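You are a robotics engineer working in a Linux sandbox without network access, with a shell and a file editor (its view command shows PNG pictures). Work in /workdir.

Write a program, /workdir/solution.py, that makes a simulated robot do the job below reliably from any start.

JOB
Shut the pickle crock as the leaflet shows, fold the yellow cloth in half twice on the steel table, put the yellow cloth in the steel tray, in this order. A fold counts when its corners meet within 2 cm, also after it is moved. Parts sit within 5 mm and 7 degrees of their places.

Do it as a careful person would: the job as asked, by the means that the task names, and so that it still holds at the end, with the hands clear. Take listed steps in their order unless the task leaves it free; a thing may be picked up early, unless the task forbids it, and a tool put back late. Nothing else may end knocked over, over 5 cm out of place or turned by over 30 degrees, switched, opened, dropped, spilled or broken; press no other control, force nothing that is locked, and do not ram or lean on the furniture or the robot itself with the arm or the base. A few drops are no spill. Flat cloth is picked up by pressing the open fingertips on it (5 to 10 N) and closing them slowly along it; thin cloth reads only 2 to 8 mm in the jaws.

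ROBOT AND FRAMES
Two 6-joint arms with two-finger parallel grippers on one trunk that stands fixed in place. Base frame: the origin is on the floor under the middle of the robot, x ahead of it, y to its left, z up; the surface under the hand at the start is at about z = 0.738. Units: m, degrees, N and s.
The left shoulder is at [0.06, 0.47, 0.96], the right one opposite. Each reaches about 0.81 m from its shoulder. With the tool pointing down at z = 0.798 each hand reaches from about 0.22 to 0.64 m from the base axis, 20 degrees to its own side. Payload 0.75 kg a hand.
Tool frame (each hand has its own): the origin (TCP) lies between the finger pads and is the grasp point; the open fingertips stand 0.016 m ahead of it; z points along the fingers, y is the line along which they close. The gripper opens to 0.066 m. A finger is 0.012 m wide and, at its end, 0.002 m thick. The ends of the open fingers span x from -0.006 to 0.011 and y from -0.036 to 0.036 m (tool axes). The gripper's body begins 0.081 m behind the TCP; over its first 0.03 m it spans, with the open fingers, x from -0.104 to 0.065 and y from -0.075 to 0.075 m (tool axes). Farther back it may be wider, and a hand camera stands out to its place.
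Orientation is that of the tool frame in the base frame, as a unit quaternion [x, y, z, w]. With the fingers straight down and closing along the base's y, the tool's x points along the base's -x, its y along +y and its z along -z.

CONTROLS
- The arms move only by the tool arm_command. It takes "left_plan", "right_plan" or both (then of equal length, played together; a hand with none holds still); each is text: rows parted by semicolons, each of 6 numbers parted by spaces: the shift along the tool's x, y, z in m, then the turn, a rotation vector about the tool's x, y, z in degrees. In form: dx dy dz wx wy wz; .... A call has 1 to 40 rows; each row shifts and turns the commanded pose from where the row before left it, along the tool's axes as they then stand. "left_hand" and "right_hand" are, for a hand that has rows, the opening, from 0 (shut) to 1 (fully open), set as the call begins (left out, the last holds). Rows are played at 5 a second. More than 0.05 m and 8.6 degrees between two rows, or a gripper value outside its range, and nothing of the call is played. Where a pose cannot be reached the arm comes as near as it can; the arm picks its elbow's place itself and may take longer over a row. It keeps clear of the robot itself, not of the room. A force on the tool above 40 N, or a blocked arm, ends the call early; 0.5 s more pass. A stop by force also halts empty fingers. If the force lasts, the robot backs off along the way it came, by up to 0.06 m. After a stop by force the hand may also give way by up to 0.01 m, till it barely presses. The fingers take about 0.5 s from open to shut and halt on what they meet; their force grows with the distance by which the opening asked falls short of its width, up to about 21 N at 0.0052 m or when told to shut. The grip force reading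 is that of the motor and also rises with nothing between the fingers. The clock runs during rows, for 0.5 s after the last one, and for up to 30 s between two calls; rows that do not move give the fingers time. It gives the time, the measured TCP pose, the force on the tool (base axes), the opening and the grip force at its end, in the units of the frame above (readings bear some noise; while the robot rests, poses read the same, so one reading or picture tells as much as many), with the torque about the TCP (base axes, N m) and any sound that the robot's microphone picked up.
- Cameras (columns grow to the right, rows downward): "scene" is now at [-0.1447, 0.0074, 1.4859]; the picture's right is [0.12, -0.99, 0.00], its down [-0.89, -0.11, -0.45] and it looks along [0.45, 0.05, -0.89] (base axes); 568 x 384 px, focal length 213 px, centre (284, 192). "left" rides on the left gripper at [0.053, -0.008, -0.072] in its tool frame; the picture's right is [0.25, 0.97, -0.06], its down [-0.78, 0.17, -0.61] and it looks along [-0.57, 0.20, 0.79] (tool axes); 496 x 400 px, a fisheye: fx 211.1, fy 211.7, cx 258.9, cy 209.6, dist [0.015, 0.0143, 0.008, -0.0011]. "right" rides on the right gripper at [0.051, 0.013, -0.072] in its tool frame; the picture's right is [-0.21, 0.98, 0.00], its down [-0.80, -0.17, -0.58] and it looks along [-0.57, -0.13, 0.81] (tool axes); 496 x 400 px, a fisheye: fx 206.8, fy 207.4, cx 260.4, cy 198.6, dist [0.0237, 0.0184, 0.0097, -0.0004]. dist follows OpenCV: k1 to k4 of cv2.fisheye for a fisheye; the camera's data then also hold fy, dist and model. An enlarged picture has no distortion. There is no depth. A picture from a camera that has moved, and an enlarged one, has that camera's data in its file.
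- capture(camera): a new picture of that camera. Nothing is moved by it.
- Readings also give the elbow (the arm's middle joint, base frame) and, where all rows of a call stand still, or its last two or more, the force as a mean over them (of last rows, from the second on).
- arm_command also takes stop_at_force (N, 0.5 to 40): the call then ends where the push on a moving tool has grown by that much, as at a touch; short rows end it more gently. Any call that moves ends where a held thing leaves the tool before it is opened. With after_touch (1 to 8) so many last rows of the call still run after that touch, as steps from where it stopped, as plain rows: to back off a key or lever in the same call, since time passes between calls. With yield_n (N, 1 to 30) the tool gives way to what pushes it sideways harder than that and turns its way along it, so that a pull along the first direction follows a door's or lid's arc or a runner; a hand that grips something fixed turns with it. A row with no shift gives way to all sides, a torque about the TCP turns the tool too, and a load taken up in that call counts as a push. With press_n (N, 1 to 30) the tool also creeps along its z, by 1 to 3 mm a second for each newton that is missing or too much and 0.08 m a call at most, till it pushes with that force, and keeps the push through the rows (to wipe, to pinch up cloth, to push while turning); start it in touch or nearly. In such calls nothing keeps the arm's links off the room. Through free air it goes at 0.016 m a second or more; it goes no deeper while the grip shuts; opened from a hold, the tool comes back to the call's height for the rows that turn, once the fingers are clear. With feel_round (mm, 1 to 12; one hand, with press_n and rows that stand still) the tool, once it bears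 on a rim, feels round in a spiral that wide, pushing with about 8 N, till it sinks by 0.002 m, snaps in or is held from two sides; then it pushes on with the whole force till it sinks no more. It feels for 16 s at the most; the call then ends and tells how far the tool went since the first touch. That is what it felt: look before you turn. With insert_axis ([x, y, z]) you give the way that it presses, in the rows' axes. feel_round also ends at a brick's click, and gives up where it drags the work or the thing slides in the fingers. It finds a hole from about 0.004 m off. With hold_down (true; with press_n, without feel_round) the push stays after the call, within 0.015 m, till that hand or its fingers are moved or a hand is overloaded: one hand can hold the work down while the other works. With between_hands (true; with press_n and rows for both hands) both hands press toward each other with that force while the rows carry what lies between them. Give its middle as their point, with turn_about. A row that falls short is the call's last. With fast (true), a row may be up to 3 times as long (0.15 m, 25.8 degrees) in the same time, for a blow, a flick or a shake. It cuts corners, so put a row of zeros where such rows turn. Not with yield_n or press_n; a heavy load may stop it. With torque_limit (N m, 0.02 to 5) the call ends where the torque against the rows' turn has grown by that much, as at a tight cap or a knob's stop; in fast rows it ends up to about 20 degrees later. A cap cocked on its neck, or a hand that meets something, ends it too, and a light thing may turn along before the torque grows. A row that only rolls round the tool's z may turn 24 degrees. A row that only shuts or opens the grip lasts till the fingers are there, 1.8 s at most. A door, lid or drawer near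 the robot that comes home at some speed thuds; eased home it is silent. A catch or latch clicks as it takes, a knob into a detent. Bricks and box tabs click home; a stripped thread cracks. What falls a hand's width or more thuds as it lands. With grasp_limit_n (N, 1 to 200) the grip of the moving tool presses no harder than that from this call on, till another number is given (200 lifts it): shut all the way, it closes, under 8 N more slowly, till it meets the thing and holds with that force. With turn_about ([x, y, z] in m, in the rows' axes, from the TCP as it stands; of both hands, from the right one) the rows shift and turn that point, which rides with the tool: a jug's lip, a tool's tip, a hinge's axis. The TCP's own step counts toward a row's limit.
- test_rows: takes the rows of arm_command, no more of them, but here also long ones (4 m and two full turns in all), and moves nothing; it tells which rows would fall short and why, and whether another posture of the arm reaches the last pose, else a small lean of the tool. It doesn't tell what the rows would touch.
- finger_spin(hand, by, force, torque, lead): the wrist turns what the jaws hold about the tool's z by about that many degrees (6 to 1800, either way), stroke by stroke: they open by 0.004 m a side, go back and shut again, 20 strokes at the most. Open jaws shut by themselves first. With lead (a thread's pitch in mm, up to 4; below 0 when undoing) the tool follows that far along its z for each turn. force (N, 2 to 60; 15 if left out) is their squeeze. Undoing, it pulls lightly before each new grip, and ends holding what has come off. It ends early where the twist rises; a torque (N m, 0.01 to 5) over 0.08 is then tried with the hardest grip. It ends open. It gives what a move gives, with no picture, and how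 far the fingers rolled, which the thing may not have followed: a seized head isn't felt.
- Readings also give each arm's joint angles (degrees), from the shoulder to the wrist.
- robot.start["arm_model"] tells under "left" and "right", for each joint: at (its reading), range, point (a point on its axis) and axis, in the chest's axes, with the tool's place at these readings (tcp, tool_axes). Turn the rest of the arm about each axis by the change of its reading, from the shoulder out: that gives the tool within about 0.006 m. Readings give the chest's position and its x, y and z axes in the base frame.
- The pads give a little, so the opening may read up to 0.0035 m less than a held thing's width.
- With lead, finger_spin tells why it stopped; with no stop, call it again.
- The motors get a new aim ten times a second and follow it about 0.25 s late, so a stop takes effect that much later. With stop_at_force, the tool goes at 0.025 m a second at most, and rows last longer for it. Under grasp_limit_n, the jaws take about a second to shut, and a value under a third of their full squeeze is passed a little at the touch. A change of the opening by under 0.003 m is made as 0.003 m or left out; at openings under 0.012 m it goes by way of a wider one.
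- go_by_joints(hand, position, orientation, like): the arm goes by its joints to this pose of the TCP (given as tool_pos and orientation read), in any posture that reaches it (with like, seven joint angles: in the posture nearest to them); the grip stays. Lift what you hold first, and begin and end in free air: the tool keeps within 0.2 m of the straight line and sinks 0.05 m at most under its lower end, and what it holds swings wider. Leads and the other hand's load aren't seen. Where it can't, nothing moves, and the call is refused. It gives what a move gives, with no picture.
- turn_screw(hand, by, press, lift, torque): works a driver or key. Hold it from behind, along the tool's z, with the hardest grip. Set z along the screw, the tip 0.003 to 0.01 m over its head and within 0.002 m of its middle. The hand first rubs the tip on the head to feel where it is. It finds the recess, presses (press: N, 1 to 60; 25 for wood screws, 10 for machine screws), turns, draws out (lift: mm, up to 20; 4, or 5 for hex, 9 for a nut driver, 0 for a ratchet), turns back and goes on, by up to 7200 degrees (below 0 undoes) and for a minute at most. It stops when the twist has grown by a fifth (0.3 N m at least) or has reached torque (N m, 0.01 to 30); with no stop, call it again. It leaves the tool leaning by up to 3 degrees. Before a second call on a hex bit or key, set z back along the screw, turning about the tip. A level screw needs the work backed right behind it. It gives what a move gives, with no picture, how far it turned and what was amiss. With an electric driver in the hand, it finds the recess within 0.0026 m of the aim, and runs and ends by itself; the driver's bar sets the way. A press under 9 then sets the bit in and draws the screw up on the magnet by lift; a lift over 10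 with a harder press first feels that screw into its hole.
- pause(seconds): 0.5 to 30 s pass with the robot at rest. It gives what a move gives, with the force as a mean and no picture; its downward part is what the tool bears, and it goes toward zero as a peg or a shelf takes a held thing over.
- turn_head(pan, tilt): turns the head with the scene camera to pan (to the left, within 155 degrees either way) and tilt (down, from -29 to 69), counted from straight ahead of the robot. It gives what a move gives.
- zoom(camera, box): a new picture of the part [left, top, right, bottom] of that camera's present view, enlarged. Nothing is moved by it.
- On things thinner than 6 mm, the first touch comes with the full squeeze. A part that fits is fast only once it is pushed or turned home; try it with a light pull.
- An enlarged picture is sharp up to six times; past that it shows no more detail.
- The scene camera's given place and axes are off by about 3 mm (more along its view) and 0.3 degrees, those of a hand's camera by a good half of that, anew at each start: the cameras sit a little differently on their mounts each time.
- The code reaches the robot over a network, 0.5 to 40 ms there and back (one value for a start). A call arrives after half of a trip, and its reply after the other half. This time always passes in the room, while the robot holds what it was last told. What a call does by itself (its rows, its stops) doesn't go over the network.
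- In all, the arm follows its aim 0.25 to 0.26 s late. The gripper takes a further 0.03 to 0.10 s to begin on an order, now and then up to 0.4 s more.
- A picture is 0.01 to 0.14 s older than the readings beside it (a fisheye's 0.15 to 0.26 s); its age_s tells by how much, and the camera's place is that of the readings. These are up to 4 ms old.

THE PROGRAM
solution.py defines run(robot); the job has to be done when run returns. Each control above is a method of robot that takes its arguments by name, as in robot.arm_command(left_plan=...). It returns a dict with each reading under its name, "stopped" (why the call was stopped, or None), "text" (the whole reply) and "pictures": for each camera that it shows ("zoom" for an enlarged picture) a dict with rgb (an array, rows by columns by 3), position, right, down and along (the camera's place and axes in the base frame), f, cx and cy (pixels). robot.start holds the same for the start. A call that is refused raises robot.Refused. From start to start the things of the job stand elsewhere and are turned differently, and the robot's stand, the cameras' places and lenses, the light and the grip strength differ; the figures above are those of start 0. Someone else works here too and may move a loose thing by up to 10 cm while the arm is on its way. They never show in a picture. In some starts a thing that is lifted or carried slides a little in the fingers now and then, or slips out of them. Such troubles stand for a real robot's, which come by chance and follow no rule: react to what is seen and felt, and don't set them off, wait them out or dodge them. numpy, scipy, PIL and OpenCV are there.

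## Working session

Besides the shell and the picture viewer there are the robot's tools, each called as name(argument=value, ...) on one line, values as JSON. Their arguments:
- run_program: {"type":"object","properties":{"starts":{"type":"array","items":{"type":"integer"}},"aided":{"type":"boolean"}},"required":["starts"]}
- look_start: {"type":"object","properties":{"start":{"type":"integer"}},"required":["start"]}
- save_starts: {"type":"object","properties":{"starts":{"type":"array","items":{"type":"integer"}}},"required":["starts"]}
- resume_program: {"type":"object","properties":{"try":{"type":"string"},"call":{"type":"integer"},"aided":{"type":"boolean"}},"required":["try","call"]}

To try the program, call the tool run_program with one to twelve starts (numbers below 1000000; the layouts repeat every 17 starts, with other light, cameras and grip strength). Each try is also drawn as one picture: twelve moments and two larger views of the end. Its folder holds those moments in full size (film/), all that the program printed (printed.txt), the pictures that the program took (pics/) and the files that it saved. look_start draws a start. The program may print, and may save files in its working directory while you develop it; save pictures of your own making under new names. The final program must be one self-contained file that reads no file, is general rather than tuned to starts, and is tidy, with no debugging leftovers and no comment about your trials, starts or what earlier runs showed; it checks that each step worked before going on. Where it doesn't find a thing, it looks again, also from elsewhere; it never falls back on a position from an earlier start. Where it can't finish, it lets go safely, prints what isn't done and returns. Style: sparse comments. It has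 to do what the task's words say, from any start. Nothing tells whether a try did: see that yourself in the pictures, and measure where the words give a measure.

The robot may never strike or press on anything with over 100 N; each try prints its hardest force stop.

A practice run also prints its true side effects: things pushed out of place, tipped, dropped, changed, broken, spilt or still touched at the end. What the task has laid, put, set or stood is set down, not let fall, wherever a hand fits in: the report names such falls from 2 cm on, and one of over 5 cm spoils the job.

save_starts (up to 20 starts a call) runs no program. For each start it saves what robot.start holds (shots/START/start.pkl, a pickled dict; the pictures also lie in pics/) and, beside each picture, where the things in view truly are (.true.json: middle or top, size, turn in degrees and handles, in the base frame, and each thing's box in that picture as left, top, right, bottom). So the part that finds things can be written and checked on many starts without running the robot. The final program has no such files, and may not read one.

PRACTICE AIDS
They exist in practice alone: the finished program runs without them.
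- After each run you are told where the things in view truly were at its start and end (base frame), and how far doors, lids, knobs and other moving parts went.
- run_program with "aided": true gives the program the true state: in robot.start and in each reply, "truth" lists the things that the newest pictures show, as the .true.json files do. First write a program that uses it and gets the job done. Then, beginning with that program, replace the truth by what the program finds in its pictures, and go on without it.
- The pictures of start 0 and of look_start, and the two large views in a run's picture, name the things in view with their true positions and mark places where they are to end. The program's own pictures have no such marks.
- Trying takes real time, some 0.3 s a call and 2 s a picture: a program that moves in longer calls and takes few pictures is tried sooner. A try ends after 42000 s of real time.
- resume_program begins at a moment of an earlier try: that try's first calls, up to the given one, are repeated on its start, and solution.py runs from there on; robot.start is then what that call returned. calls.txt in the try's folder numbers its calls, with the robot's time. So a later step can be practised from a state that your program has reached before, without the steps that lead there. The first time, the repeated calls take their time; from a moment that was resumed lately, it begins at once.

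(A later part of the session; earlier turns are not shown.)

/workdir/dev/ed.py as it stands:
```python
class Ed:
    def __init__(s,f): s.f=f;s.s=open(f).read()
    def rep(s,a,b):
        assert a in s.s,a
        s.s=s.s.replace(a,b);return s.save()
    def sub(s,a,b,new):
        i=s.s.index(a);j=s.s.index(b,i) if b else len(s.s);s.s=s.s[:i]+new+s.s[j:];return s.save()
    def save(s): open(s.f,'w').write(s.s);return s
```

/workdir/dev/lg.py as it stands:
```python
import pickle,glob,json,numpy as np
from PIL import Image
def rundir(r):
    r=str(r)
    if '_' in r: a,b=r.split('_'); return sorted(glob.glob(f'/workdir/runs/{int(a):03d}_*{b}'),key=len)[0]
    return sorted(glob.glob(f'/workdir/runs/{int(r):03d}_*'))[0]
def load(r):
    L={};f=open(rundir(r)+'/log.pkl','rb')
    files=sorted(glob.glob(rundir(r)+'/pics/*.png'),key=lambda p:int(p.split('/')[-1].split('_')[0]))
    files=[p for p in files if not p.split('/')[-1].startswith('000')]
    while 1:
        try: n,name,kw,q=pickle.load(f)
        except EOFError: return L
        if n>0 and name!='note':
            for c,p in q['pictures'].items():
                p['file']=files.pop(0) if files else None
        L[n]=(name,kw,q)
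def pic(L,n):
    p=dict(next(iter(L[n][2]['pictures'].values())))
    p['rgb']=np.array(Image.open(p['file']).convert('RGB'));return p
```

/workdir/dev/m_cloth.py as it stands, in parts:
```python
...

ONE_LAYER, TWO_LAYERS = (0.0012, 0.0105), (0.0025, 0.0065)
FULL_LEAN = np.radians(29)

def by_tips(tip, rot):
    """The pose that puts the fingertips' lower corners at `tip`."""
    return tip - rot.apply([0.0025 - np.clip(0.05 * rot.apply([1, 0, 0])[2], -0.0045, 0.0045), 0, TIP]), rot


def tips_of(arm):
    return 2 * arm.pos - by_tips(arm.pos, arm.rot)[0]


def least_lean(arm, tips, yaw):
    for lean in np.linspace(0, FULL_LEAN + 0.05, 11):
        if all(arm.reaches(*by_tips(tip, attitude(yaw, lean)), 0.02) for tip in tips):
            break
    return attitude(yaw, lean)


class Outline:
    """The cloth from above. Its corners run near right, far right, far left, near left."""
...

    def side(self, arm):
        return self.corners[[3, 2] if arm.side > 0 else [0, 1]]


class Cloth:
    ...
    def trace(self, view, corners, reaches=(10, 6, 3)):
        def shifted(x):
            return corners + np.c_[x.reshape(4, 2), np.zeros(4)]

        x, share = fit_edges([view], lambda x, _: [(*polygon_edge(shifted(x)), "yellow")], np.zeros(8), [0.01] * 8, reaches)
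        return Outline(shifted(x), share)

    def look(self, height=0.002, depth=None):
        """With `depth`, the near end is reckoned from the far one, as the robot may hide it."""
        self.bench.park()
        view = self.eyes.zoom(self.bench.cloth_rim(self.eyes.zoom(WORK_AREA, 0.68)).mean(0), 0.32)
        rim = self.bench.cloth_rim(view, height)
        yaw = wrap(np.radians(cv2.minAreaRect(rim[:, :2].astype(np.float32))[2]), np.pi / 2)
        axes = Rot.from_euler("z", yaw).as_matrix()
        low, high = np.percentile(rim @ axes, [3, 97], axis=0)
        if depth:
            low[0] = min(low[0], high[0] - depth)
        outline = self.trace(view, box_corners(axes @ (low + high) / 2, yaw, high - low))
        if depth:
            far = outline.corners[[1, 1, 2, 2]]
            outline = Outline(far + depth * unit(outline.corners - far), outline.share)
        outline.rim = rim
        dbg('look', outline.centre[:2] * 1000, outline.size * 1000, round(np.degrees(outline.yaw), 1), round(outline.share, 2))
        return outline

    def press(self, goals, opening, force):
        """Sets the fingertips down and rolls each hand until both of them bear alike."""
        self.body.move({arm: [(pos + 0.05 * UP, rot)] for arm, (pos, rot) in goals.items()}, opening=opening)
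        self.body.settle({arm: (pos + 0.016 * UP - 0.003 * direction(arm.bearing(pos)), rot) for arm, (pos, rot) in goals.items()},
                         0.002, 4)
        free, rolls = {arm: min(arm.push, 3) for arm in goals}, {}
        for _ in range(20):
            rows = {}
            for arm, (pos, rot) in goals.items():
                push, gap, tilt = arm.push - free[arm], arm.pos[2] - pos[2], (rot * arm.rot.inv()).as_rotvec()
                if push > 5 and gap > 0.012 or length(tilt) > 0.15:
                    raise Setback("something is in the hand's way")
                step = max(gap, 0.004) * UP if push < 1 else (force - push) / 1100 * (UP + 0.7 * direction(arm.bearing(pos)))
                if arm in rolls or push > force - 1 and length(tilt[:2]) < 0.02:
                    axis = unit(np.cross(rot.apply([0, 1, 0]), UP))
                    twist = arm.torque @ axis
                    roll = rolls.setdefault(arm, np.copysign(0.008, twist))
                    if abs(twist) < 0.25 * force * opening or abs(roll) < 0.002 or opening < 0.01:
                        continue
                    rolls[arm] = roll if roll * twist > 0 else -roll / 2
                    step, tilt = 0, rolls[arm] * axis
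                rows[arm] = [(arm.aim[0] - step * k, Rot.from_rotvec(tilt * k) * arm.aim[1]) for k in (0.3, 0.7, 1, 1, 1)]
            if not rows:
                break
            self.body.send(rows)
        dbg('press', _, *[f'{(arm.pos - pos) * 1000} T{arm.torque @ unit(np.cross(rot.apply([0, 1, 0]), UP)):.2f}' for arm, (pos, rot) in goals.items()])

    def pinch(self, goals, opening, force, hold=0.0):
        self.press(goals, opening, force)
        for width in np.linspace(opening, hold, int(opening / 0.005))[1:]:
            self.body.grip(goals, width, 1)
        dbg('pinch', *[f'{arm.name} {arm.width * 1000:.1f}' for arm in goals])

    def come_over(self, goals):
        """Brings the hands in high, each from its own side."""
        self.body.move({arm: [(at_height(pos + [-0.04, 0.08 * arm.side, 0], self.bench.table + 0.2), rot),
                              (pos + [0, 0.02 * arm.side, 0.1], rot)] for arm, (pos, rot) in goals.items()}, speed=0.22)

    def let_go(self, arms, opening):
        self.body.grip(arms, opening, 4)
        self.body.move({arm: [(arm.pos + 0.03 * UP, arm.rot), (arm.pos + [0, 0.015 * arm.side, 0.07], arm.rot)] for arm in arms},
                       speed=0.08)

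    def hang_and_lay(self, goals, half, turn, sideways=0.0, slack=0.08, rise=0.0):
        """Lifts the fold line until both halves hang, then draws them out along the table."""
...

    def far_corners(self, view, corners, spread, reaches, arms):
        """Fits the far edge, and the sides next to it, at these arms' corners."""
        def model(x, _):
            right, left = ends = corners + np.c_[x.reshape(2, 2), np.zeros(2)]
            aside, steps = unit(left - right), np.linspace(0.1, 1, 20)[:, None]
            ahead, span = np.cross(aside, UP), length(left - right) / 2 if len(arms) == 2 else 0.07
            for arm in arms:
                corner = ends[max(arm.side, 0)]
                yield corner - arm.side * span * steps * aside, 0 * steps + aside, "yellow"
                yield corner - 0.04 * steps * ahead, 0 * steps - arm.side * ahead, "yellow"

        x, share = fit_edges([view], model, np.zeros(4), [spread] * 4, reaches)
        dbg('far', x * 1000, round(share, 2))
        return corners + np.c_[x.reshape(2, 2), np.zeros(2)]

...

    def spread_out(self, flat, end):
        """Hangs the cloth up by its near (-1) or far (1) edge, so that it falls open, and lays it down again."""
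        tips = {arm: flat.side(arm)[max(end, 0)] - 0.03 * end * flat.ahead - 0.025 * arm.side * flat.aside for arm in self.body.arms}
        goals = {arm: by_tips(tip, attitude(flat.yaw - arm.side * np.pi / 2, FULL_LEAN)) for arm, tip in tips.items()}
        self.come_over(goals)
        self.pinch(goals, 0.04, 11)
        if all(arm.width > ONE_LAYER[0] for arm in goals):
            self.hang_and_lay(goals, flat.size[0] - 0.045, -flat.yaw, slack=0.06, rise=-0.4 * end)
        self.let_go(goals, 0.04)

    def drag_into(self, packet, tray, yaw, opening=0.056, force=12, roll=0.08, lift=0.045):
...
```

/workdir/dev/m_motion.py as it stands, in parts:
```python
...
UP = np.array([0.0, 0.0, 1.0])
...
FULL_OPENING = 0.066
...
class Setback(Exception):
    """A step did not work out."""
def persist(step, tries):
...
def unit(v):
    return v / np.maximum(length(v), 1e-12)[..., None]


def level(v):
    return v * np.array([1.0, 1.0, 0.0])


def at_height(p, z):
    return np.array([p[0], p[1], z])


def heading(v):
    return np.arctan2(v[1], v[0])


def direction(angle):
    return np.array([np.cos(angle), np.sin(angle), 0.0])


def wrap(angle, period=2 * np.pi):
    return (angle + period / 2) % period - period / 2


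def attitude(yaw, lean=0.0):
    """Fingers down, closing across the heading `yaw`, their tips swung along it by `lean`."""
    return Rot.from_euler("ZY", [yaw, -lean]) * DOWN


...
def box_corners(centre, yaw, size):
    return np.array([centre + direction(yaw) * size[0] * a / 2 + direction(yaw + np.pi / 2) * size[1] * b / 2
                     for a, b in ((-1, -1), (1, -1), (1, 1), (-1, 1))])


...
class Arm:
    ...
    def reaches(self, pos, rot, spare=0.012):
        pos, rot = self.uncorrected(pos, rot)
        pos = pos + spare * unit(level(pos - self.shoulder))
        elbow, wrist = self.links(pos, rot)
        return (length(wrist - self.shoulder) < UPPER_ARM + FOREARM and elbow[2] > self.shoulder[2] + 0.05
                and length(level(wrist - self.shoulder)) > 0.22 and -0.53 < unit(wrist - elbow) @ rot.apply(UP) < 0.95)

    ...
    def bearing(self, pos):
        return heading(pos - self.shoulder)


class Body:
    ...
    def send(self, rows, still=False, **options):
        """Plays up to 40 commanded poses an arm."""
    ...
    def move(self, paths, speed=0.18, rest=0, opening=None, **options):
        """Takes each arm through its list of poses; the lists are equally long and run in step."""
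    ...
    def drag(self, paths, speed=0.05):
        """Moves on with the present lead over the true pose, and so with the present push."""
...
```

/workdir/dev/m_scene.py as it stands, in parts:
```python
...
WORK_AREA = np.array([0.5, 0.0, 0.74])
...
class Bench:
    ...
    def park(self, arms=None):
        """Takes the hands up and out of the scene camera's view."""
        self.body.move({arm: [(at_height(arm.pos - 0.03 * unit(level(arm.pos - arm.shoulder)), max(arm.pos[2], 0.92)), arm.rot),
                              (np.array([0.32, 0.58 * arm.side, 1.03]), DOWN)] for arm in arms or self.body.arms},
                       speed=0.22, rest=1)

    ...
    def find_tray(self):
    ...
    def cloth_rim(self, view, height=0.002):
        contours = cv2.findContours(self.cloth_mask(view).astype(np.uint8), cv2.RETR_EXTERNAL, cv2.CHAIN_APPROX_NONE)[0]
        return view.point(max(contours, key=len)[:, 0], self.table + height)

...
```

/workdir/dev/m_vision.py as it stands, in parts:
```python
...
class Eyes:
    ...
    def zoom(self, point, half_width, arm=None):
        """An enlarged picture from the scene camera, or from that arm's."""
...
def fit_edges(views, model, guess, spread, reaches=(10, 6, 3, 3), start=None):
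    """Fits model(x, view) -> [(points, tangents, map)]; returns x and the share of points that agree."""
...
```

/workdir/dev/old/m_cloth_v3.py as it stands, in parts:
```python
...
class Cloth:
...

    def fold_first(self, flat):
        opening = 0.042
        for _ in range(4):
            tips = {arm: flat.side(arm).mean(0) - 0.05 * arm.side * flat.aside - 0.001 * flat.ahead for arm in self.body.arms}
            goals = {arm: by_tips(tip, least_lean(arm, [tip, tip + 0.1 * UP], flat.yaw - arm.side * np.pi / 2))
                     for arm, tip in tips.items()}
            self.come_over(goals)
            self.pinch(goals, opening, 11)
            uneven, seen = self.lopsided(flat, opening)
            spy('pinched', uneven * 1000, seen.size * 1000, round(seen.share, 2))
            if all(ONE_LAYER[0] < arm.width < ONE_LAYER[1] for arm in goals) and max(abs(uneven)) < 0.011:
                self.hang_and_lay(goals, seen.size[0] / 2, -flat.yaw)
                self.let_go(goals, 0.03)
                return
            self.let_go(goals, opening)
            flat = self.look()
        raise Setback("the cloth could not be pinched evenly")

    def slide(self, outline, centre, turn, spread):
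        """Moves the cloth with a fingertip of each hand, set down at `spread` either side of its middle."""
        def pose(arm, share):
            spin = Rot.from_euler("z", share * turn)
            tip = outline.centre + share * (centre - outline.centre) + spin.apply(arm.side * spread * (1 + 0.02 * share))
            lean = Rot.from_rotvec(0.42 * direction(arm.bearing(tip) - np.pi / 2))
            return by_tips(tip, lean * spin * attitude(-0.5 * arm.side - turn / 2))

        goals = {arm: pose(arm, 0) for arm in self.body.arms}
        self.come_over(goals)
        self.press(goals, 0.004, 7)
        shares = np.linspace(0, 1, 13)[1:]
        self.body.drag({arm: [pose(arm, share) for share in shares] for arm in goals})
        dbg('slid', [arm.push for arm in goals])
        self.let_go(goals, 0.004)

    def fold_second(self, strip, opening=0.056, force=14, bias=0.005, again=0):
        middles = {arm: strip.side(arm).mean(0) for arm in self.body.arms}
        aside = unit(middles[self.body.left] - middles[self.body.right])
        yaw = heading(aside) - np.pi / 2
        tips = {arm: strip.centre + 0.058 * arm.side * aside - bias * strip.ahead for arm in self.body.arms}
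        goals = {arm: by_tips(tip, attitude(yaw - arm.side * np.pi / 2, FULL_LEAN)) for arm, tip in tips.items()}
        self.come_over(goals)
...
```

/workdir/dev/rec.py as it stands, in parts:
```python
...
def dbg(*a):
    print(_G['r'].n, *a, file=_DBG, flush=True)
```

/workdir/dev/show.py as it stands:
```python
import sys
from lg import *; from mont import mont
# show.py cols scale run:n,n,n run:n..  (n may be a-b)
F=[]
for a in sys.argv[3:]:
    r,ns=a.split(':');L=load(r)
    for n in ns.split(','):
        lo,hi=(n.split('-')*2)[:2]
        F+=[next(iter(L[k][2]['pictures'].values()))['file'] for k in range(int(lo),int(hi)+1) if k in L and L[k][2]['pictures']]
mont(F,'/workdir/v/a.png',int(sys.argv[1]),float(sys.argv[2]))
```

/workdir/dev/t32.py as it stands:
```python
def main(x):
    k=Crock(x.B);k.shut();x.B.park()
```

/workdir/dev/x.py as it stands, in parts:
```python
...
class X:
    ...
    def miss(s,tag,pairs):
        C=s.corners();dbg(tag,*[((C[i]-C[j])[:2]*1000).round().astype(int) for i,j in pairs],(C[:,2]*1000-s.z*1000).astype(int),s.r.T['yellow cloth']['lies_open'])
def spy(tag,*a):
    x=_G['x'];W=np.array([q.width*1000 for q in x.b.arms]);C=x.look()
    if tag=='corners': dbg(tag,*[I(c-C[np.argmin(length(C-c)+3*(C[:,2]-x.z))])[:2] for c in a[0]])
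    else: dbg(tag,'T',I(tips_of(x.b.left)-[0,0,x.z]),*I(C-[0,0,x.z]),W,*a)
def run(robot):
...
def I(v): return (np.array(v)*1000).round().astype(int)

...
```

```bash
cd /workdir/dev; python - <<'E'
from ed import Ed
e=Ed('m_cloth.py')
e.rep('''ONE_LAYER, TWO_LAYERS = (0.0012, 0.0105), (0.0025, 0.0065)
''','''CLOTH = np.array([0.297, 0.397])
ONE_LAYER, TWO_LAYERS = (0.0012, 0.0105), (0.0025, 0.0065)
HAND_SPACING = 0.106
''')
e.rep('''    def side(self, arm):
''','''    @classmethod
    def around(cls, rim):
        yaw = wrap(np.radians(cv2.minAreaRect(rim[:, :2].astype(np.float32))[2]), np.pi / 2)
        axes = Rot.from_euler("z", yaw).as_matrix()
        low, high = np.percentile(rim @ axes, [3, 97], axis=0)
        return cls(box_corners(axes @ (low + high) / 2, yaw, high - low))

    def side(self, arm):
''')
e.sub('    def look(self','    def press(','''    def view(self):
        return self.eyes.zoom(self.bench.cloth_rim(self.eyes.zoom(WORK_AREA, 0.68)).mean(0), 0.32)

    def look(self, height=0.002):
        self.bench.park()
        view = self.view()
        rim = self.bench.cloth_rim(view, height)
        outline = self.trace(view, Outline.around(rim).corners)
        outline.rim, outline.view = rim, view
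        dbg('look', outline.centre[:2] * 1000, outline.size * 1000, round(np.degrees(outline.yaw), 1), round(outline.share, 2))
        return outline

''')
e.sub('    def far_corners(','    def spread_out(','''    def fold_first(self, flat):
        tips = {arm: flat.side(arm).mean(0) - 0.05 * arm.side * flat.aside - 0.001 * flat.ahead for arm in self.body.arms}
        goals = {arm: by_tips(tip, least_lean(arm, [tip, tip + 0.1 * UP], flat.yaw - arm.side * np.pi / 2))
                 for arm, tip in tips.items()}
        self.come_over(goals)
        self.pinch(goals, 0.042, 11)
        spy('pinched')
        if all(arm.width > ONE_LAYER[0] for arm in goals):
            self.hang_and_lay(goals, 0.135, -flat.yaw)
        self.let_go(goals, 0.03)

    def turn_strip(self, strip, near):
        """Slides the strip with a fingertip of each hand until it runs straight ahead from `near`."""
        yaw = strip.yaw + np.pi / 2 * strip.size.argmax()
        spread, turn = 0.1 * direction(yaw) + 0.035 * direction(yaw + np.pi / 2), -1.03 * yaw

        def pose(arm, share, centre):
            spin = Rot.from_euler("z", share * turn)
            tip = centre + spin.apply(arm.side * spread * (1 + 0.02 * share))
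            lean = Rot.from_rotvec(0.48 * direction(arm.bearing(tip) - np.pi / 2))
            return by_tips(tip, lean * spin * attitude(-0.5 * arm.side - turn / 2))

        end = np.array([near + CLOTH[1] / 2, np.clip(strip.centre[1], -0.01, 0.01), strip.centre[2]])
        while end[1] < 0.07 and not self.body.left.reaches(*pose(self.body.left, 1, end), 0.02):
            end[1] += 0.005
        turned = end - [0.06, 0, 0] if yaw > 0.8 else end
        goals = {arm: pose(arm, 0, strip.centre) for arm in self.body.arms}
        self.come_over(goals)
        self.press(goals, 0.004, 7)
        self.body.drag({arm: [pose(arm, share, strip.centre + share * (turned - strip.centre)) for share in np.linspace(0, 1, 13)[1:]]
                        + [pose(arm, 1, end)] for arm in goals})
        self.let_go(goals, 0.004)

    def fit_end(self, view, ends, reaches, which=(0, 1)):
        """Fits the edge between two corners, given counter-clockwise, and the sides next to it."""
        def model(x, _):
            corners = ends + np.c_[x.reshape(2, 2), np.zeros(2)]
            along, steps = corners[1] - corners[0], np.linspace(0.1, 1, 20)[:, None]
            out = np.cross(unit(along), UP)
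            for k in which:
                yield corners[k] + (0.5 - k) * steps * along, 0 * steps + unit(along), "yellow"
                yield corners[k] - 0.04 * steps * out, 0 * steps + (1 - 2 * k) * out, "yellow"

        x, share = fit_edges([view], model, np.zeros(4), [0.01] * 4, reaches)
        dbg('end', x * 1000, round(share, 2))
        return ends + np.c_[x.reshape(2, 2), np.zeros(2)]

    def find_end(self, view, end):
        """The corners at the strip's near (-1) or far (1) end."""
        rim = self.bench.cloth_rim(view, 0.003)
        corners = Outline.around(rim[end * rim[:, 0] > max(end * rim[:, 0]) - 0.08]).corners
        return self.fit_end(view, corners[[1, 2] if end > 0 else [3, 0]], (10, 6, 3))

    def abreast(self, tip, ahead, roll=0.0):
        """Both hands side by side with their jaws along `ahead`, the left one at `tip`."""
        right = np.cross(ahead, UP)
        return {arm: by_tips(tip + (arm.side < 0) * HAND_SPACING * right,
                             Rot.from_rotvec(roll * right) * attitude(heading(ahead) + arm.side * np.pi / 2, -0.42))
                for arm in self.body.arms}

    def carry(self, tip, ahead, *stations, speed=0.08, **options):
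        poses = [self.abreast(at_height(tip + on * ahead, self.bench.table + up), ahead, roll) for on, up, roll in stations]
        self.body.move({arm: [pose[arm] for pose in poses] for arm in self.body.arms}, speed, **{"rest": 2, **options})

    def fold_second(self, ends, intake=0.04, hold=0.0):
        """Pinches the strip's near end, draws the strip within reach, and lays that end on the far one."""
        arms, left, opening = self.body.arms, self.body.left, intake + 0.004
        aside = unit(ends[0] - ends[1])
        ahead = np.cross(aside, UP)
        tip = at_height(ends[0] - 0.019 * aside + (intake - opening / 2) * ahead, self.bench.table)
        goals = self.abreast(tip, ahead)
        self.come_over(goals)
        self.pinch(goals, opening, 12, hold)
        inset = (ends[0] - tips_of(left)) @ aside
        self.body.send({arm: [(arm.aim[0] + k * 0.01 * UP, arm.aim[1]) for k in range(1, 7)] for arm in arms}, still=True)
        spy('lifted')
        if not TWO_LAYERS[0] < left.width < TWO_LAYERS[1] or self.body.right.width < ONE_LAYER[0]:
            self.carry(tip, ahead, (0, 0.015, 0))
            self.let_go(arms, opening)
            raise Setback("the strip's end is not well in the fingers")
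        far = max(self.bench.near_edge + 0.01, 0.32) + CLOTH[1] / 2
        self.carry(np.array([far, HAND_SPACING / 2, 0]), direction(0), (-0.26, 0.12, 0), (-0.255, 0.19, 0))
        spy('drawn')

        ends = self.find_end(self.eyes.zoom(np.array([far, 0, self.bench.table]), 0.25), 1)
        for stations in ([(-0.16, 0.16, 0), (-0.08, 0.1, 0), (-0.03, 0.04, 0.1)], [(0, 0.014, 0.15)]):
            aside = unit(ends[1] - ends[0])
            ahead = np.cross(aside, UP)
            tip = ends[1] - inset * aside - intake * ahead
            self.carry(tip, ahead, *stations)
            if len(stations) > 1:
                ends += self.fit_end(self.eyes.zoom(ends[1], 0.07, left), ends, (30, 12, 5), [1])[1] - ends[1]
                spy('corners', ends[1:])
        spy('over', I(tips_of(left) - tip))
        for width in (0.016, 0.028, 0.04):
            self.carry(tip, ahead, (width / 2, 0.014 + width / 8, 0.25), opening=width, rest=0)
        self.carry(tip, ahead, (0.028 + intake, 0.018, 0.3), speed=0.04)
        self.eyes.zoom(ends[1], 0.06, left)
        spy('swept')
        self.carry(tip, ahead, (0.028 + intake, 0.06, 0.3))
        self.iron(tip - 0.015 * ahead, ahead)
        self.eyes.zoom(ends[1], 0.06, left)
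        spy('ironed')
        self.let_go(arms, FULL_OPENING)

    def iron(self, tip, ahead):
        """One finger of each hand pins the cloth while the other strokes it flat."""
        self.press(self.abreast(at_height(tip, self.bench.table + 0.003), ahead, 0.06), 0.004, 6)
        for width in np.linspace(0.004, FULL_OPENING, 6)[1:]:
            self.body.send({arm: [(arm.aim[0] + 0.007 * ahead, arm.aim[1])] * 2 for arm in self.body.arms},
                           left_hand=width / FULL_OPENING, right_hand=width / FULL_OPENING)

    def second(self, **options):
        near = max(self.bench.near_edge + 0.025, 0.25)
        for _ in range(3):
            strip = self.look(0.004)
            spy('strip')
            if strip.size[0] > strip.size[1]:
                ends = self.find_end(strip.view, -1)
                if ends[:, 0].min() > near - 0.012:
                    return self.fold_second(ends, **options)
            self.turn_strip(strip, near)
        raise Setback("the strip does not turn")

''')
Ed('x.py').rep("*I(C-[0,0,x.z]),W,*a)","I(C[0]-[0,0,x.z]),*I(C[[3,2,1]]-level(C[0])-[0,0,x.z]),W,*a)")
open('t33.py','w').write('''def main(x):
    c=x.c
    for _ in range(4):
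        flat=c.look()
        if flat.size[0]<.2: break
        c.fold_first(flat)
    x.miss('FOLD1',[(3,0),(2,1)])
    persist(lambda:c.second(hold={0:0,3:.005,5:.005,10:0,11:.005,16:0}[x.sid]),3)
    p=c.look(.008);x.miss('FOLD2',[(3,0),(2,0),(1,0)])
    c.drag_into(p,*x.B.find_tray(),.06,14,.07);c.look(.012);x.miss('TRAY',[(3,0),(2,0),(1,0)])
''')
E
./mk t33.py
```

```text
(no output)
```

run_program(starts=[0,3,5,10,11,16], aided=true)

```text
start 0: the program ran to its end; ended at 361 s after 234 calls; force stops 0; side effects: none; picture: runs/049_start0/film.png
truly, at the start (base frame, m): wooden disc middle [0.398, 0.345, 0.767], turned -89.0 degrees; stone ring middle [0.528, 0.217, 0.755], turned -78.0 degrees; stone ring middle [0.599, 0.233, 0.752], turned -84.0 degrees; crock lid middle [0.32, 0.242, 0.767], turned -89.0 degrees; yellow cloth middle [0.428, -0.04, 0.739], its own corners [[0.29, 0.163, 0.739], [0.27, -0.233, 0.743], [0.568, -0.244, 0.739], [0.584, 0.153, 0.739]], 100% lying open; steel table top [0.585, -0.041, 0.738], turned -89.0 degrees; cloth tray top [0.464, -0.397, 0.742], turned -103.0 degrees; crock work board middle [0.423, 0.291, 0.742], turned -89.0 degrees; pickle crock middle [0.525, 0.335, 0.796], turned -89.0 degrees
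truly, at the end (base frame, m): wooden disc middle [0.398, 0.345, 0.767], turned -89.0 degrees; stone ring middle [0.528, 0.217, 0.755], turned -78.0 degrees; stone ring middle [0.599, 0.233, 0.752], turned -84.0 degrees; crock lid middle [0.32, 0.242, 0.767], turned -89.0 degrees; yellow cloth middle [0.41, 0.001, 0.741], its own corners [[0.607, 0.072, 0.741], [0.222, 0.054, 0.764], [0.22, 0.054, 0.754], [0.603, 0.081, 0.739]], 50% lying open; steel table top [0.585, -0.041, 0.738], turned -89.0 degrees; crock work board middle [0.423, 0.291, 0.742], turned -89.0 degrees; pickle crock middle [0.525, 0.335, 0.796], turned -89.0 degrees; steel tray middle [0.464, -0.397, 0.749], turned -103.0 degrees
Trying again: the strip's end is not well in the fingers
Trying again: the strip's end is not well in the fingers

start 3: the program ran to its end; ended at 245 s after 171 calls; force stops 0; side effects: none; picture: runs/049_start3/film.png
truly, at the start (base frame, m): wooden disc middle [0.399, 0.475, 0.763], turned 176.0 degrees; stone ring middle [0.506, 0.306, 0.751], turned -91.0 degrees; stone ring middle [0.57, 0.29, 0.751], turned -165.0 degrees; crock lid middle [0.355, 0.323, 0.763], turned -85.0 degrees; yellow cloth middle [0.515, 0.042, 0.735], its own corners [[0.351, 0.224, 0.735], [0.387, -0.171, 0.739], [0.683, -0.141, 0.735], [0.644, 0.254, 0.736]], 100% lying open; steel table top [0.637, 0.058, 0.735], turned -85.0 degrees; cloth tray top [0.548, -0.275, 0.739], turned -81.0 degrees; crock work board middle [0.454, 0.379, 0.739], turned -85.0 degrees; pickle crock middle [0.553, 0.429, 0.792], turned -85.0 degrees; steel tray middle [0.548, -0.275, 0.746], turned -81.0 degrees
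truly, at the end (base frame, m): wooden disc middle [0.399, 0.475, 0.763], turned 176.0 degrees; stone ring middle [0.506, 0.306, 0.751], turned -91.0 degrees; stone ring middle [0.57, 0.29, 0.751], turned -165.0 degrees; crock lid middle [0.355, 0.323, 0.763], turned -85.0 degrees; yellow cloth middle [0.541, -0.256, 0.744], its own corners [[0.619, -0.161, 0.741], [0.549, -0.281, 0.748], [0.533, -0.28, 0.749], [0.621, -0.161, 0.74]], 25% lying open; steel table top [0.637, 0.058, 0.735], turned -85.0 degrees; cloth tray top [0.548, -0.275, 0.739], turned -81.0 degrees; pickle crock middle [0.553, 0.429, 0.792], turned -85.0 degrees; crock work board middle [0.454, 0.379, 0.739], turned -85.0 degrees

start 5: the program ran to its end; ended at 142 s after 100 calls; force stops 0; side effects: drying cloth is still touched; picture: runs/049_start5/film.png
truly, at the start (base frame, m): wooden disc middle [0.353, 0.369, 0.775], turned -75.0 degrees; stone ring middle [0.469, 0.216, 0.763], turned -86.0 degrees; stone ring middle [0.568, 0.213, 0.763], turned -21.0 degrees; crock lid middle [0.326, 0.231, 0.775], turned -86.0 degrees; yellow cloth middle [0.465, -0.062, 0.747], its own corners [[0.312, 0.13, 0.747], [0.324, -0.267, 0.751], [0.622, -0.254, 0.747], [0.606, 0.143, 0.748]], 100% lying open; steel table top [0.605, -0.038, 0.746], turned -86.0 degrees; cloth tray top [0.458, -0.4, 0.75], turned -92.0 degrees; crock work board middle [0.426, 0.285, 0.75], turned -86.0 degrees; pickle crock middle [0.526, 0.334, 0.804], turned -86.0 degrees; pickle crock leaflet middle [0.733, -0.114, 0.879], turned -83.0 degrees
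truly, at the end (base frame, m): wooden disc middle [0.353, 0.369, 0.775], turned -75.0 degrees; stone ring middle [0.469, 0.216, 0.763], turned -86.0 degrees; stone ring middle [0.568, 0.213, 0.763], turned -21.0 degrees; crock lid middle [0.326, 0.231, 0.775], turned -86.0 degrees; yellow cloth middle [0.309, -0.64, 0.814], its own corners [[0.187, -0.539, 0.705], [0.381, -0.792, 0.858], [0.376, -0.796, 0.85], [0.203, -0.526, 0.694]], 30% lying open; cloth tray top [0.458, -0.4, 0.75], turned -92.0 degrees; steel tray middle [0.458, -0.4, 0.757], turned -92.0 degrees
Trying again: stopped in row 1 (right hand): the held thing left the tool; the commanded pose is now the measured one
Trying again: stopped in row 4 (left hand): the held thing left the tool; the commanded pose is now the measured one

start 10: the program ran to its end; ended at 270 s after 187 calls; force stops 0; side effects: none; picture: runs/049_start10/film.png
truly, at the start (base frame, m): wooden disc middle [0.352, 0.491, 0.768], turned -148.0 degrees; stone ring middle [0.457, 0.341, 0.756], turned -83.0 degrees; stone ring middle [0.591, 0.335, 0.755], turned -127.0 degrees; crock lid middle [0.313, 0.35, 0.768], turned -83.0 degrees; yellow cloth middle [0.447, 0.067, 0.74], its own corners [[0.281, 0.248, 0.74], [0.319, -0.146, 0.744], [0.615, -0.114, 0.74], [0.574, 0.281, 0.741]], 100% lying open; steel table top [0.603, 0.094, 0.74], turned -83.0 degrees; cloth tray top [0.457, -0.294, 0.743], turned -89.0 degrees; pickle crock middle [0.508, 0.462, 0.797], turned -83.0 degrees; crock work board middle [0.411, 0.408, 0.743], turned -83.0 degrees; steel tray middle [0.457, -0.294, 0.75], turned -89.0 degrees
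truly, at the end (base frame, m): wooden disc middle [0.352, 0.491, 0.768], turned -148.0 degrees; stone ring middle [0.457, 0.341, 0.756], turned -83.0 degrees; stone ring middle [0.591, 0.335, 0.755], turned -127.0 degrees; crock lid middle [0.313, 0.35, 0.768], turned -83.0 degrees; yellow cloth middle [0.446, -0.274, 0.75], its own corners [[0.536, -0.198, 0.746], [0.533, -0.208, 0.761], [0.528, -0.206, 0.755], [0.539, -0.199, 0.744]], 25% lying open; steel table top [0.603, 0.094, 0.74], turned -83.0 degrees; cloth tray top [0.457, -0.294, 0.743], turned -89.0 degrees; pickle crock middle [0.508, 0.462, 0.797], turned -83.0 degrees; crock work board middle [0.411, 0.408, 0.743], turned -83.0 degrees; steel tray middle [0.457, -0.294, 0.75], turned -89.0 degrees

start 11: the program ran to its end; ended at 266 s after 184 calls; force stops 0; side effects: none; picture: runs/049_start11/film.png
truly, at the start (base frame, m): wooden disc middle [0.419, 0.402, 0.776], turned -52.0 degrees; stone ring middle [0.464, 0.201, 0.764], turned -52.0 degrees; stone ring middle [0.698, 0.21, 0.756], turned 47.0 degrees; crock lid middle [0.37, 0.258, 0.776], turned -94.0 degrees; yellow cloth middle [0.448, -0.043, 0.749], its own corners [[0.315, 0.163, 0.749], [0.285, -0.232, 0.752], [0.582, -0.251, 0.749], [0.609, 0.146, 0.749]], 100% lying open; steel table top [0.607, -0.048, 0.748], turned -94.0 degrees; cloth tray top [0.466, -0.378, 0.752], turned -105.0 degrees; steel tray middle [0.466, -0.378, 0.759], turned -105.0 degrees; crock work board middle [0.477, 0.297, 0.752], turned -94.0 degrees
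truly, at the end (base frame, m): wooden disc middle [0.419, 0.402, 0.776], turned -52.0 degrees; stone ring middle [0.464, 0.201, 0.764], turned -52.0 degrees; stone ring middle [0.698, 0.21, 0.756], turned 47.0 degrees; crock lid middle [0.37, 0.258, 0.776], turned -94.0 degrees; yellow cloth middle [0.452, -0.366, 0.761], its own corners [[0.568, -0.312, 0.755], [0.528, -0.313, 0.756], [0.484, -0.314, 0.757], [0.566, -0.3, 0.753]], 26% lying open; steel table top [0.607, -0.048, 0.748], turned -94.0 degrees; cloth tray top [0.466, -0.378, 0.752], turned -105.0 degrees; steel tray middle [0.466, -0.378, 0.759], turned -105.0 degrees; crock work board middle [0.477, 0.297, 0.752], turned -94.0 degrees; pickle crock middle [0.583, 0.332, 0.805], turned -94.0 degrees

start 16: the program ran to its end; ended at 230 s after 166 calls; force stops 0; side effects: none; picture: runs/049_start16/film.png
truly, at the start (base frame, m): wooden disc middle [0.464, 0.429, 0.771], turned -78.0 degrees; stone ring middle [0.56, 0.26, 0.759], turned -91.0 degrees; stone ring middle [0.733, 0.344, 0.751], turned -164.0 degrees; crock lid middle [0.418, 0.288, 0.771], turned -91.0 degrees; yellow cloth middle [0.513, -0.01, 0.743], its own corners [[0.376, 0.194, 0.743], [0.355, -0.202, 0.747], [0.653, -0.215, 0.743], [0.67, 0.183, 0.744]], 100% lying open; steel table top [0.671, -0.006, 0.743], turned -91.0 degrees; cloth tray top [0.503, -0.324, 0.747], turned -89.0 degrees; crock work board middle [0.523, 0.333, 0.747], turned -91.0 degrees; pickle crock middle [0.627, 0.373, 0.8], turned -91.0 degrees; steel tray middle [0.503, -0.324, 0.754], turned -89.0 degrees
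truly, at the end (base frame, m): wooden disc middle [0.464, 0.429, 0.771], turned -78.0 degrees; stone ring middle [0.56, 0.26, 0.759], turned -91.0 degrees; stone ring middle [0.733, 0.344, 0.751], turned -164.0 degrees; crock lid middle [0.418, 0.288, 0.771], turned -91.0 degrees; yellow cloth middle [0.496, -0.311, 0.753], its own corners [[0.578, -0.221, 0.762], [0.573, -0.244, 0.766], [0.565, -0.25, 0.765], [0.58, -0.221, 0.76]], 27% lying open; steel table top [0.671, -0.006, 0.743], turned -91.0 degrees; cloth tray top [0.503, -0.324, 0.747], turned -89.0 degrees; crock work board middle [0.523, 0.333, 0.747], turned -91.0 degrees; steel tray middle [0.503, -0.324, 0.754], turned -89.0 degrees; pickle crock middle [0.627, 0.373, 0.8], turned -91.0 degrees
```

```bash
cd /workdir/dev; EX='calib\|look\|press\|hang\|pinched\|end \|strip\|grasp\|rim' ./dd 49 0 3 5 10 11 16 | cut -c1-150 | tr -s ' '
```

```text
== 0
46 pinch left 2.2 right 1.9
56 FOLD1 [-8 -4] [ 8 -7] [3 8 1 1] 0.51
112 STOP stopped in row 1 (right hand): the held thing left the tool; the commanded pose is now the measured one
114 pinch left 2.4 right 11.6
116 lifted T [266 62 54] [615 61 3] [-5 9 1] [-352 6 55] [-353 12 68] [ 2.4 11.6]
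161 pinch left 2.7 right 7.8
163 lifted T [260 58 42] [605 45 3] [-3 9 1] [-350 22 67] [-348 30 77] [2.4 3.5]
229 pinch left 2.4 right 12.7
231 lifted T [256 52 42] [606 71 3] [-4 9 1] [-355 -11 47] [-356 -8 75] [ 2.4 12.7]
== 3
43 pinch left 2.1 right 1.8
53 FOLD1 [4 4] [ 4 -1] [2 6 0 0] 0.51
101 pinch left 5.3 right 7.7
102 STOP stopped in row 5 (right hand): the held thing left the tool; the commanded pose is now the measured one
103 lifted T [318 131 37] [676 134 2] [ 4 -4 0] [-387 -9 4] [-390 -17 10] [4.9 4.9]
105 drawn T [261 57 178] [495 96 2] [ 5 -3 0] [-269 -159 102] [-281 -154 118] [4.9 4.9]
109 corners [3 0]
111 over T [463 68 12] [495 102 2] [ 5 -2 0] [-100 -132 6] [ -98 -122 9] [4.9 4.9] [-6 3 9]
117 swept T [531 82 16] [495 102 2] [ 5 -2 0] [ -94 -134 8] [ -78 -130 11] [39.9 39.9]
133 ironed T [483 65 8] [488 99 2] [ 3 -2 0] [ -69 -138 7] [ -58 -129 10] [66.1 66.1]
138 FOLD2 [ 3 -2] [ -70 -143] [ -60 -134] [ 2 10 6 0] 0.26
157 STOP stopped in row 1 (right hand): the held thing left the tool; the commanded pose is now the measured one
161 pinch right 7.3
171 TRAY [2 0] [ -86 -119] [ -70 -120] [ 6 13 14 5] 0.25
== 5
42 pinch left 1.9 right 1.9
52 FOLD1 [6 4] [3 1] [2 8 1 1] 0.51
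91 pinch left 6.5 right 10.3
93 lifted T [272 78 43] [612 79 3] [ 1 -3 1] [-344 12 50] [-345 10 45] [5.7 4.9]
94 STOP stopped in row 1 (right hand): the held thing left the tool; the commanded pose is now the measured one
94 SETBACK stopped in row 1 (right hand): the held thing left the tool; the commanded pose is now the measured one
95 STOP stopped in row 4 (left hand): the held thing left the tool; the commanded pose is now the measured one
95 SETBACK stopped in row 4 (left hand): the held thing left the tool; the commanded pose is now the measured one
100 STOP ['left hand out of reach, approached as far as the arm can: row 17 (row 17: the arm is stretched; short by 0.022 m and 1.0 degrees)']
== 10
42 pinch left 2.0 right 2.1
52 FOLD1 [4 3] [3 1] [2 8 1 1] 0.51
109 STOP stopped in row 1 (right hand): the held thing left the tool; the commanded pose is now the measured one
111 pinch left 3.2 right 2.6
113 lifted T [300 86 56] [648 90 2] [ 4 -3 1] [-350 6 54] [-351 6 57] [3.1 2.6]
115 drawn T [257 52 180] [505 87 2] [ 4 -3 1] [-252 -26 178] [-252 -26 181] [3.1 2.6]
119 corners [ 2 -1]
121 over T [461 57 14] [509 88 3] [ 4 -2 1] [-51 -21 14] [-52 -21 17] [3.1 2.6] [-7 -2 11]
127 swept T [531 71 14] [527 90 2] [ 4 -2 1] [-19 -22 29] [ -7 -14 20] [40. 39.6]
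144 ironed T [477 62 1] [527 88 3] [ 3 -1 1] [ -4 -14 14] [ 0 -10 15] [66. 66.]
149 FOLD2 [ 4 -2] [ -3 -16] [ 0 -12] [ 2 17 15 1] 0.26
168 STOP stopped in row 1 (right hand): the held thing left the tool; the commanded pose is now the measured one
176 STOP stopped in row 1 (right hand): the held thing left the tool; the commanded pose is now the measured one
177 pinch right 4.6
187 TRAY [ 3 -1] [-8 -8] [ -3 -10] [ 7 22 16 5] 0.25
== 11
45 pinch left 2.0 right 2.0
55 FOLD1 [-6 -6] [ 7 -7] [2 7 1 1] 0.5
108 STOP stopped in row 1 (right hand): the held thing left the tool; the commanded pose is now the measured one
111 STOP stopped in row 1 (right hand): the held thing left the tool; the commanded pose is now the measured one
111 pinch left 4.2 right 5.0
113 lifted T [290 82 51] [643 78 2] [-5 7 1] [-392 -7 9] [-393 -4 10] [4. 4.8]
115 drawn T [258 57 179] [509 71 2] [-7 5 1] [-338 -69 100] [-326 -60 124] [4. 4.8]
119 corners [50 1]
121 over T [512 50 13] [511 75 2] [-7 4 1] [-96 -61 12] [-46 -26 5] [4. 5.2] [-7 -1 10]
127 swept T [580 50 17] [511 77 3] [-7 4 1] [-73 -57 6] [-34 -25 4] [40. 40.]
143 ironed T [530 48 4] [509 70 4] [-6 5 1] [-78 -45 6] [-40 -13 4] [66. 66.]
148 FOLD2 [-6 4] [-73 -53] [-36 -21] [2 4 6 1] 0.27
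172 STOP stopped in row 1 (right hand): the held thing left the tool; the commanded pose is now the measured one
173 STOP stopped in row 1 (right hand): the held thing left the tool; the commanded pose is now the measured one
174 pinch right 4.4
184 TRAY [-2 12] [-84 -2] [-40 -1] [7 8 9 5] 0.26
== 16
44 pinch left 1.9 right 1.9
54 FOLD1 [11 4] [6 2] [2 7 0 0] 0.52
96 pinch left 3.6 right 10.8
98 lifted T [341 134 45] [690 143 2] [ 5 -11 0] [-351 0 42] [-352 6 46] [ 3.4 10.8]
100 drawn T [265 57 176] [507 108 2] [ 8 -10 0] [-244 -42 172] [-245 -36 176] [ 3.4 10.7]
104 corners [ 1 -5]
106 over T [469 66 16] [502 115 2] [ 9 -7 0] [-36 -40 14] [-39 -34 17] [ 3.5 10.7] [-3 -2 13]
112 swept T [535 84 15] [555 120 2] [ 7 -9 1] [-38 -31 6] [ -9 -23 20] [39.5 39.7]
126 ironed T [484 69 7] [549 120 2] [ 6 -8 1] [-19 -25 18] [ -9 -23 21] [66. 65.9]
131 FOLD2 [ 6 -8] [-21 -25] [ -9 -23] [ 2 21 19 0] 0.27
152 STOP stopped in row 1 (right hand): the held thing left the tool; the commanded pose is now the measured one
156 pinch right 7.8
166 TRAY [2 0] [-13 -29] [ -5 -23] [19 23 22 17] 0.27
```

```bash
cd /workdir/dev; python show.py 4 0.9 49_start10:118,126,143,149 49_start16:103,111,125,131
```

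```text
(no output)
```

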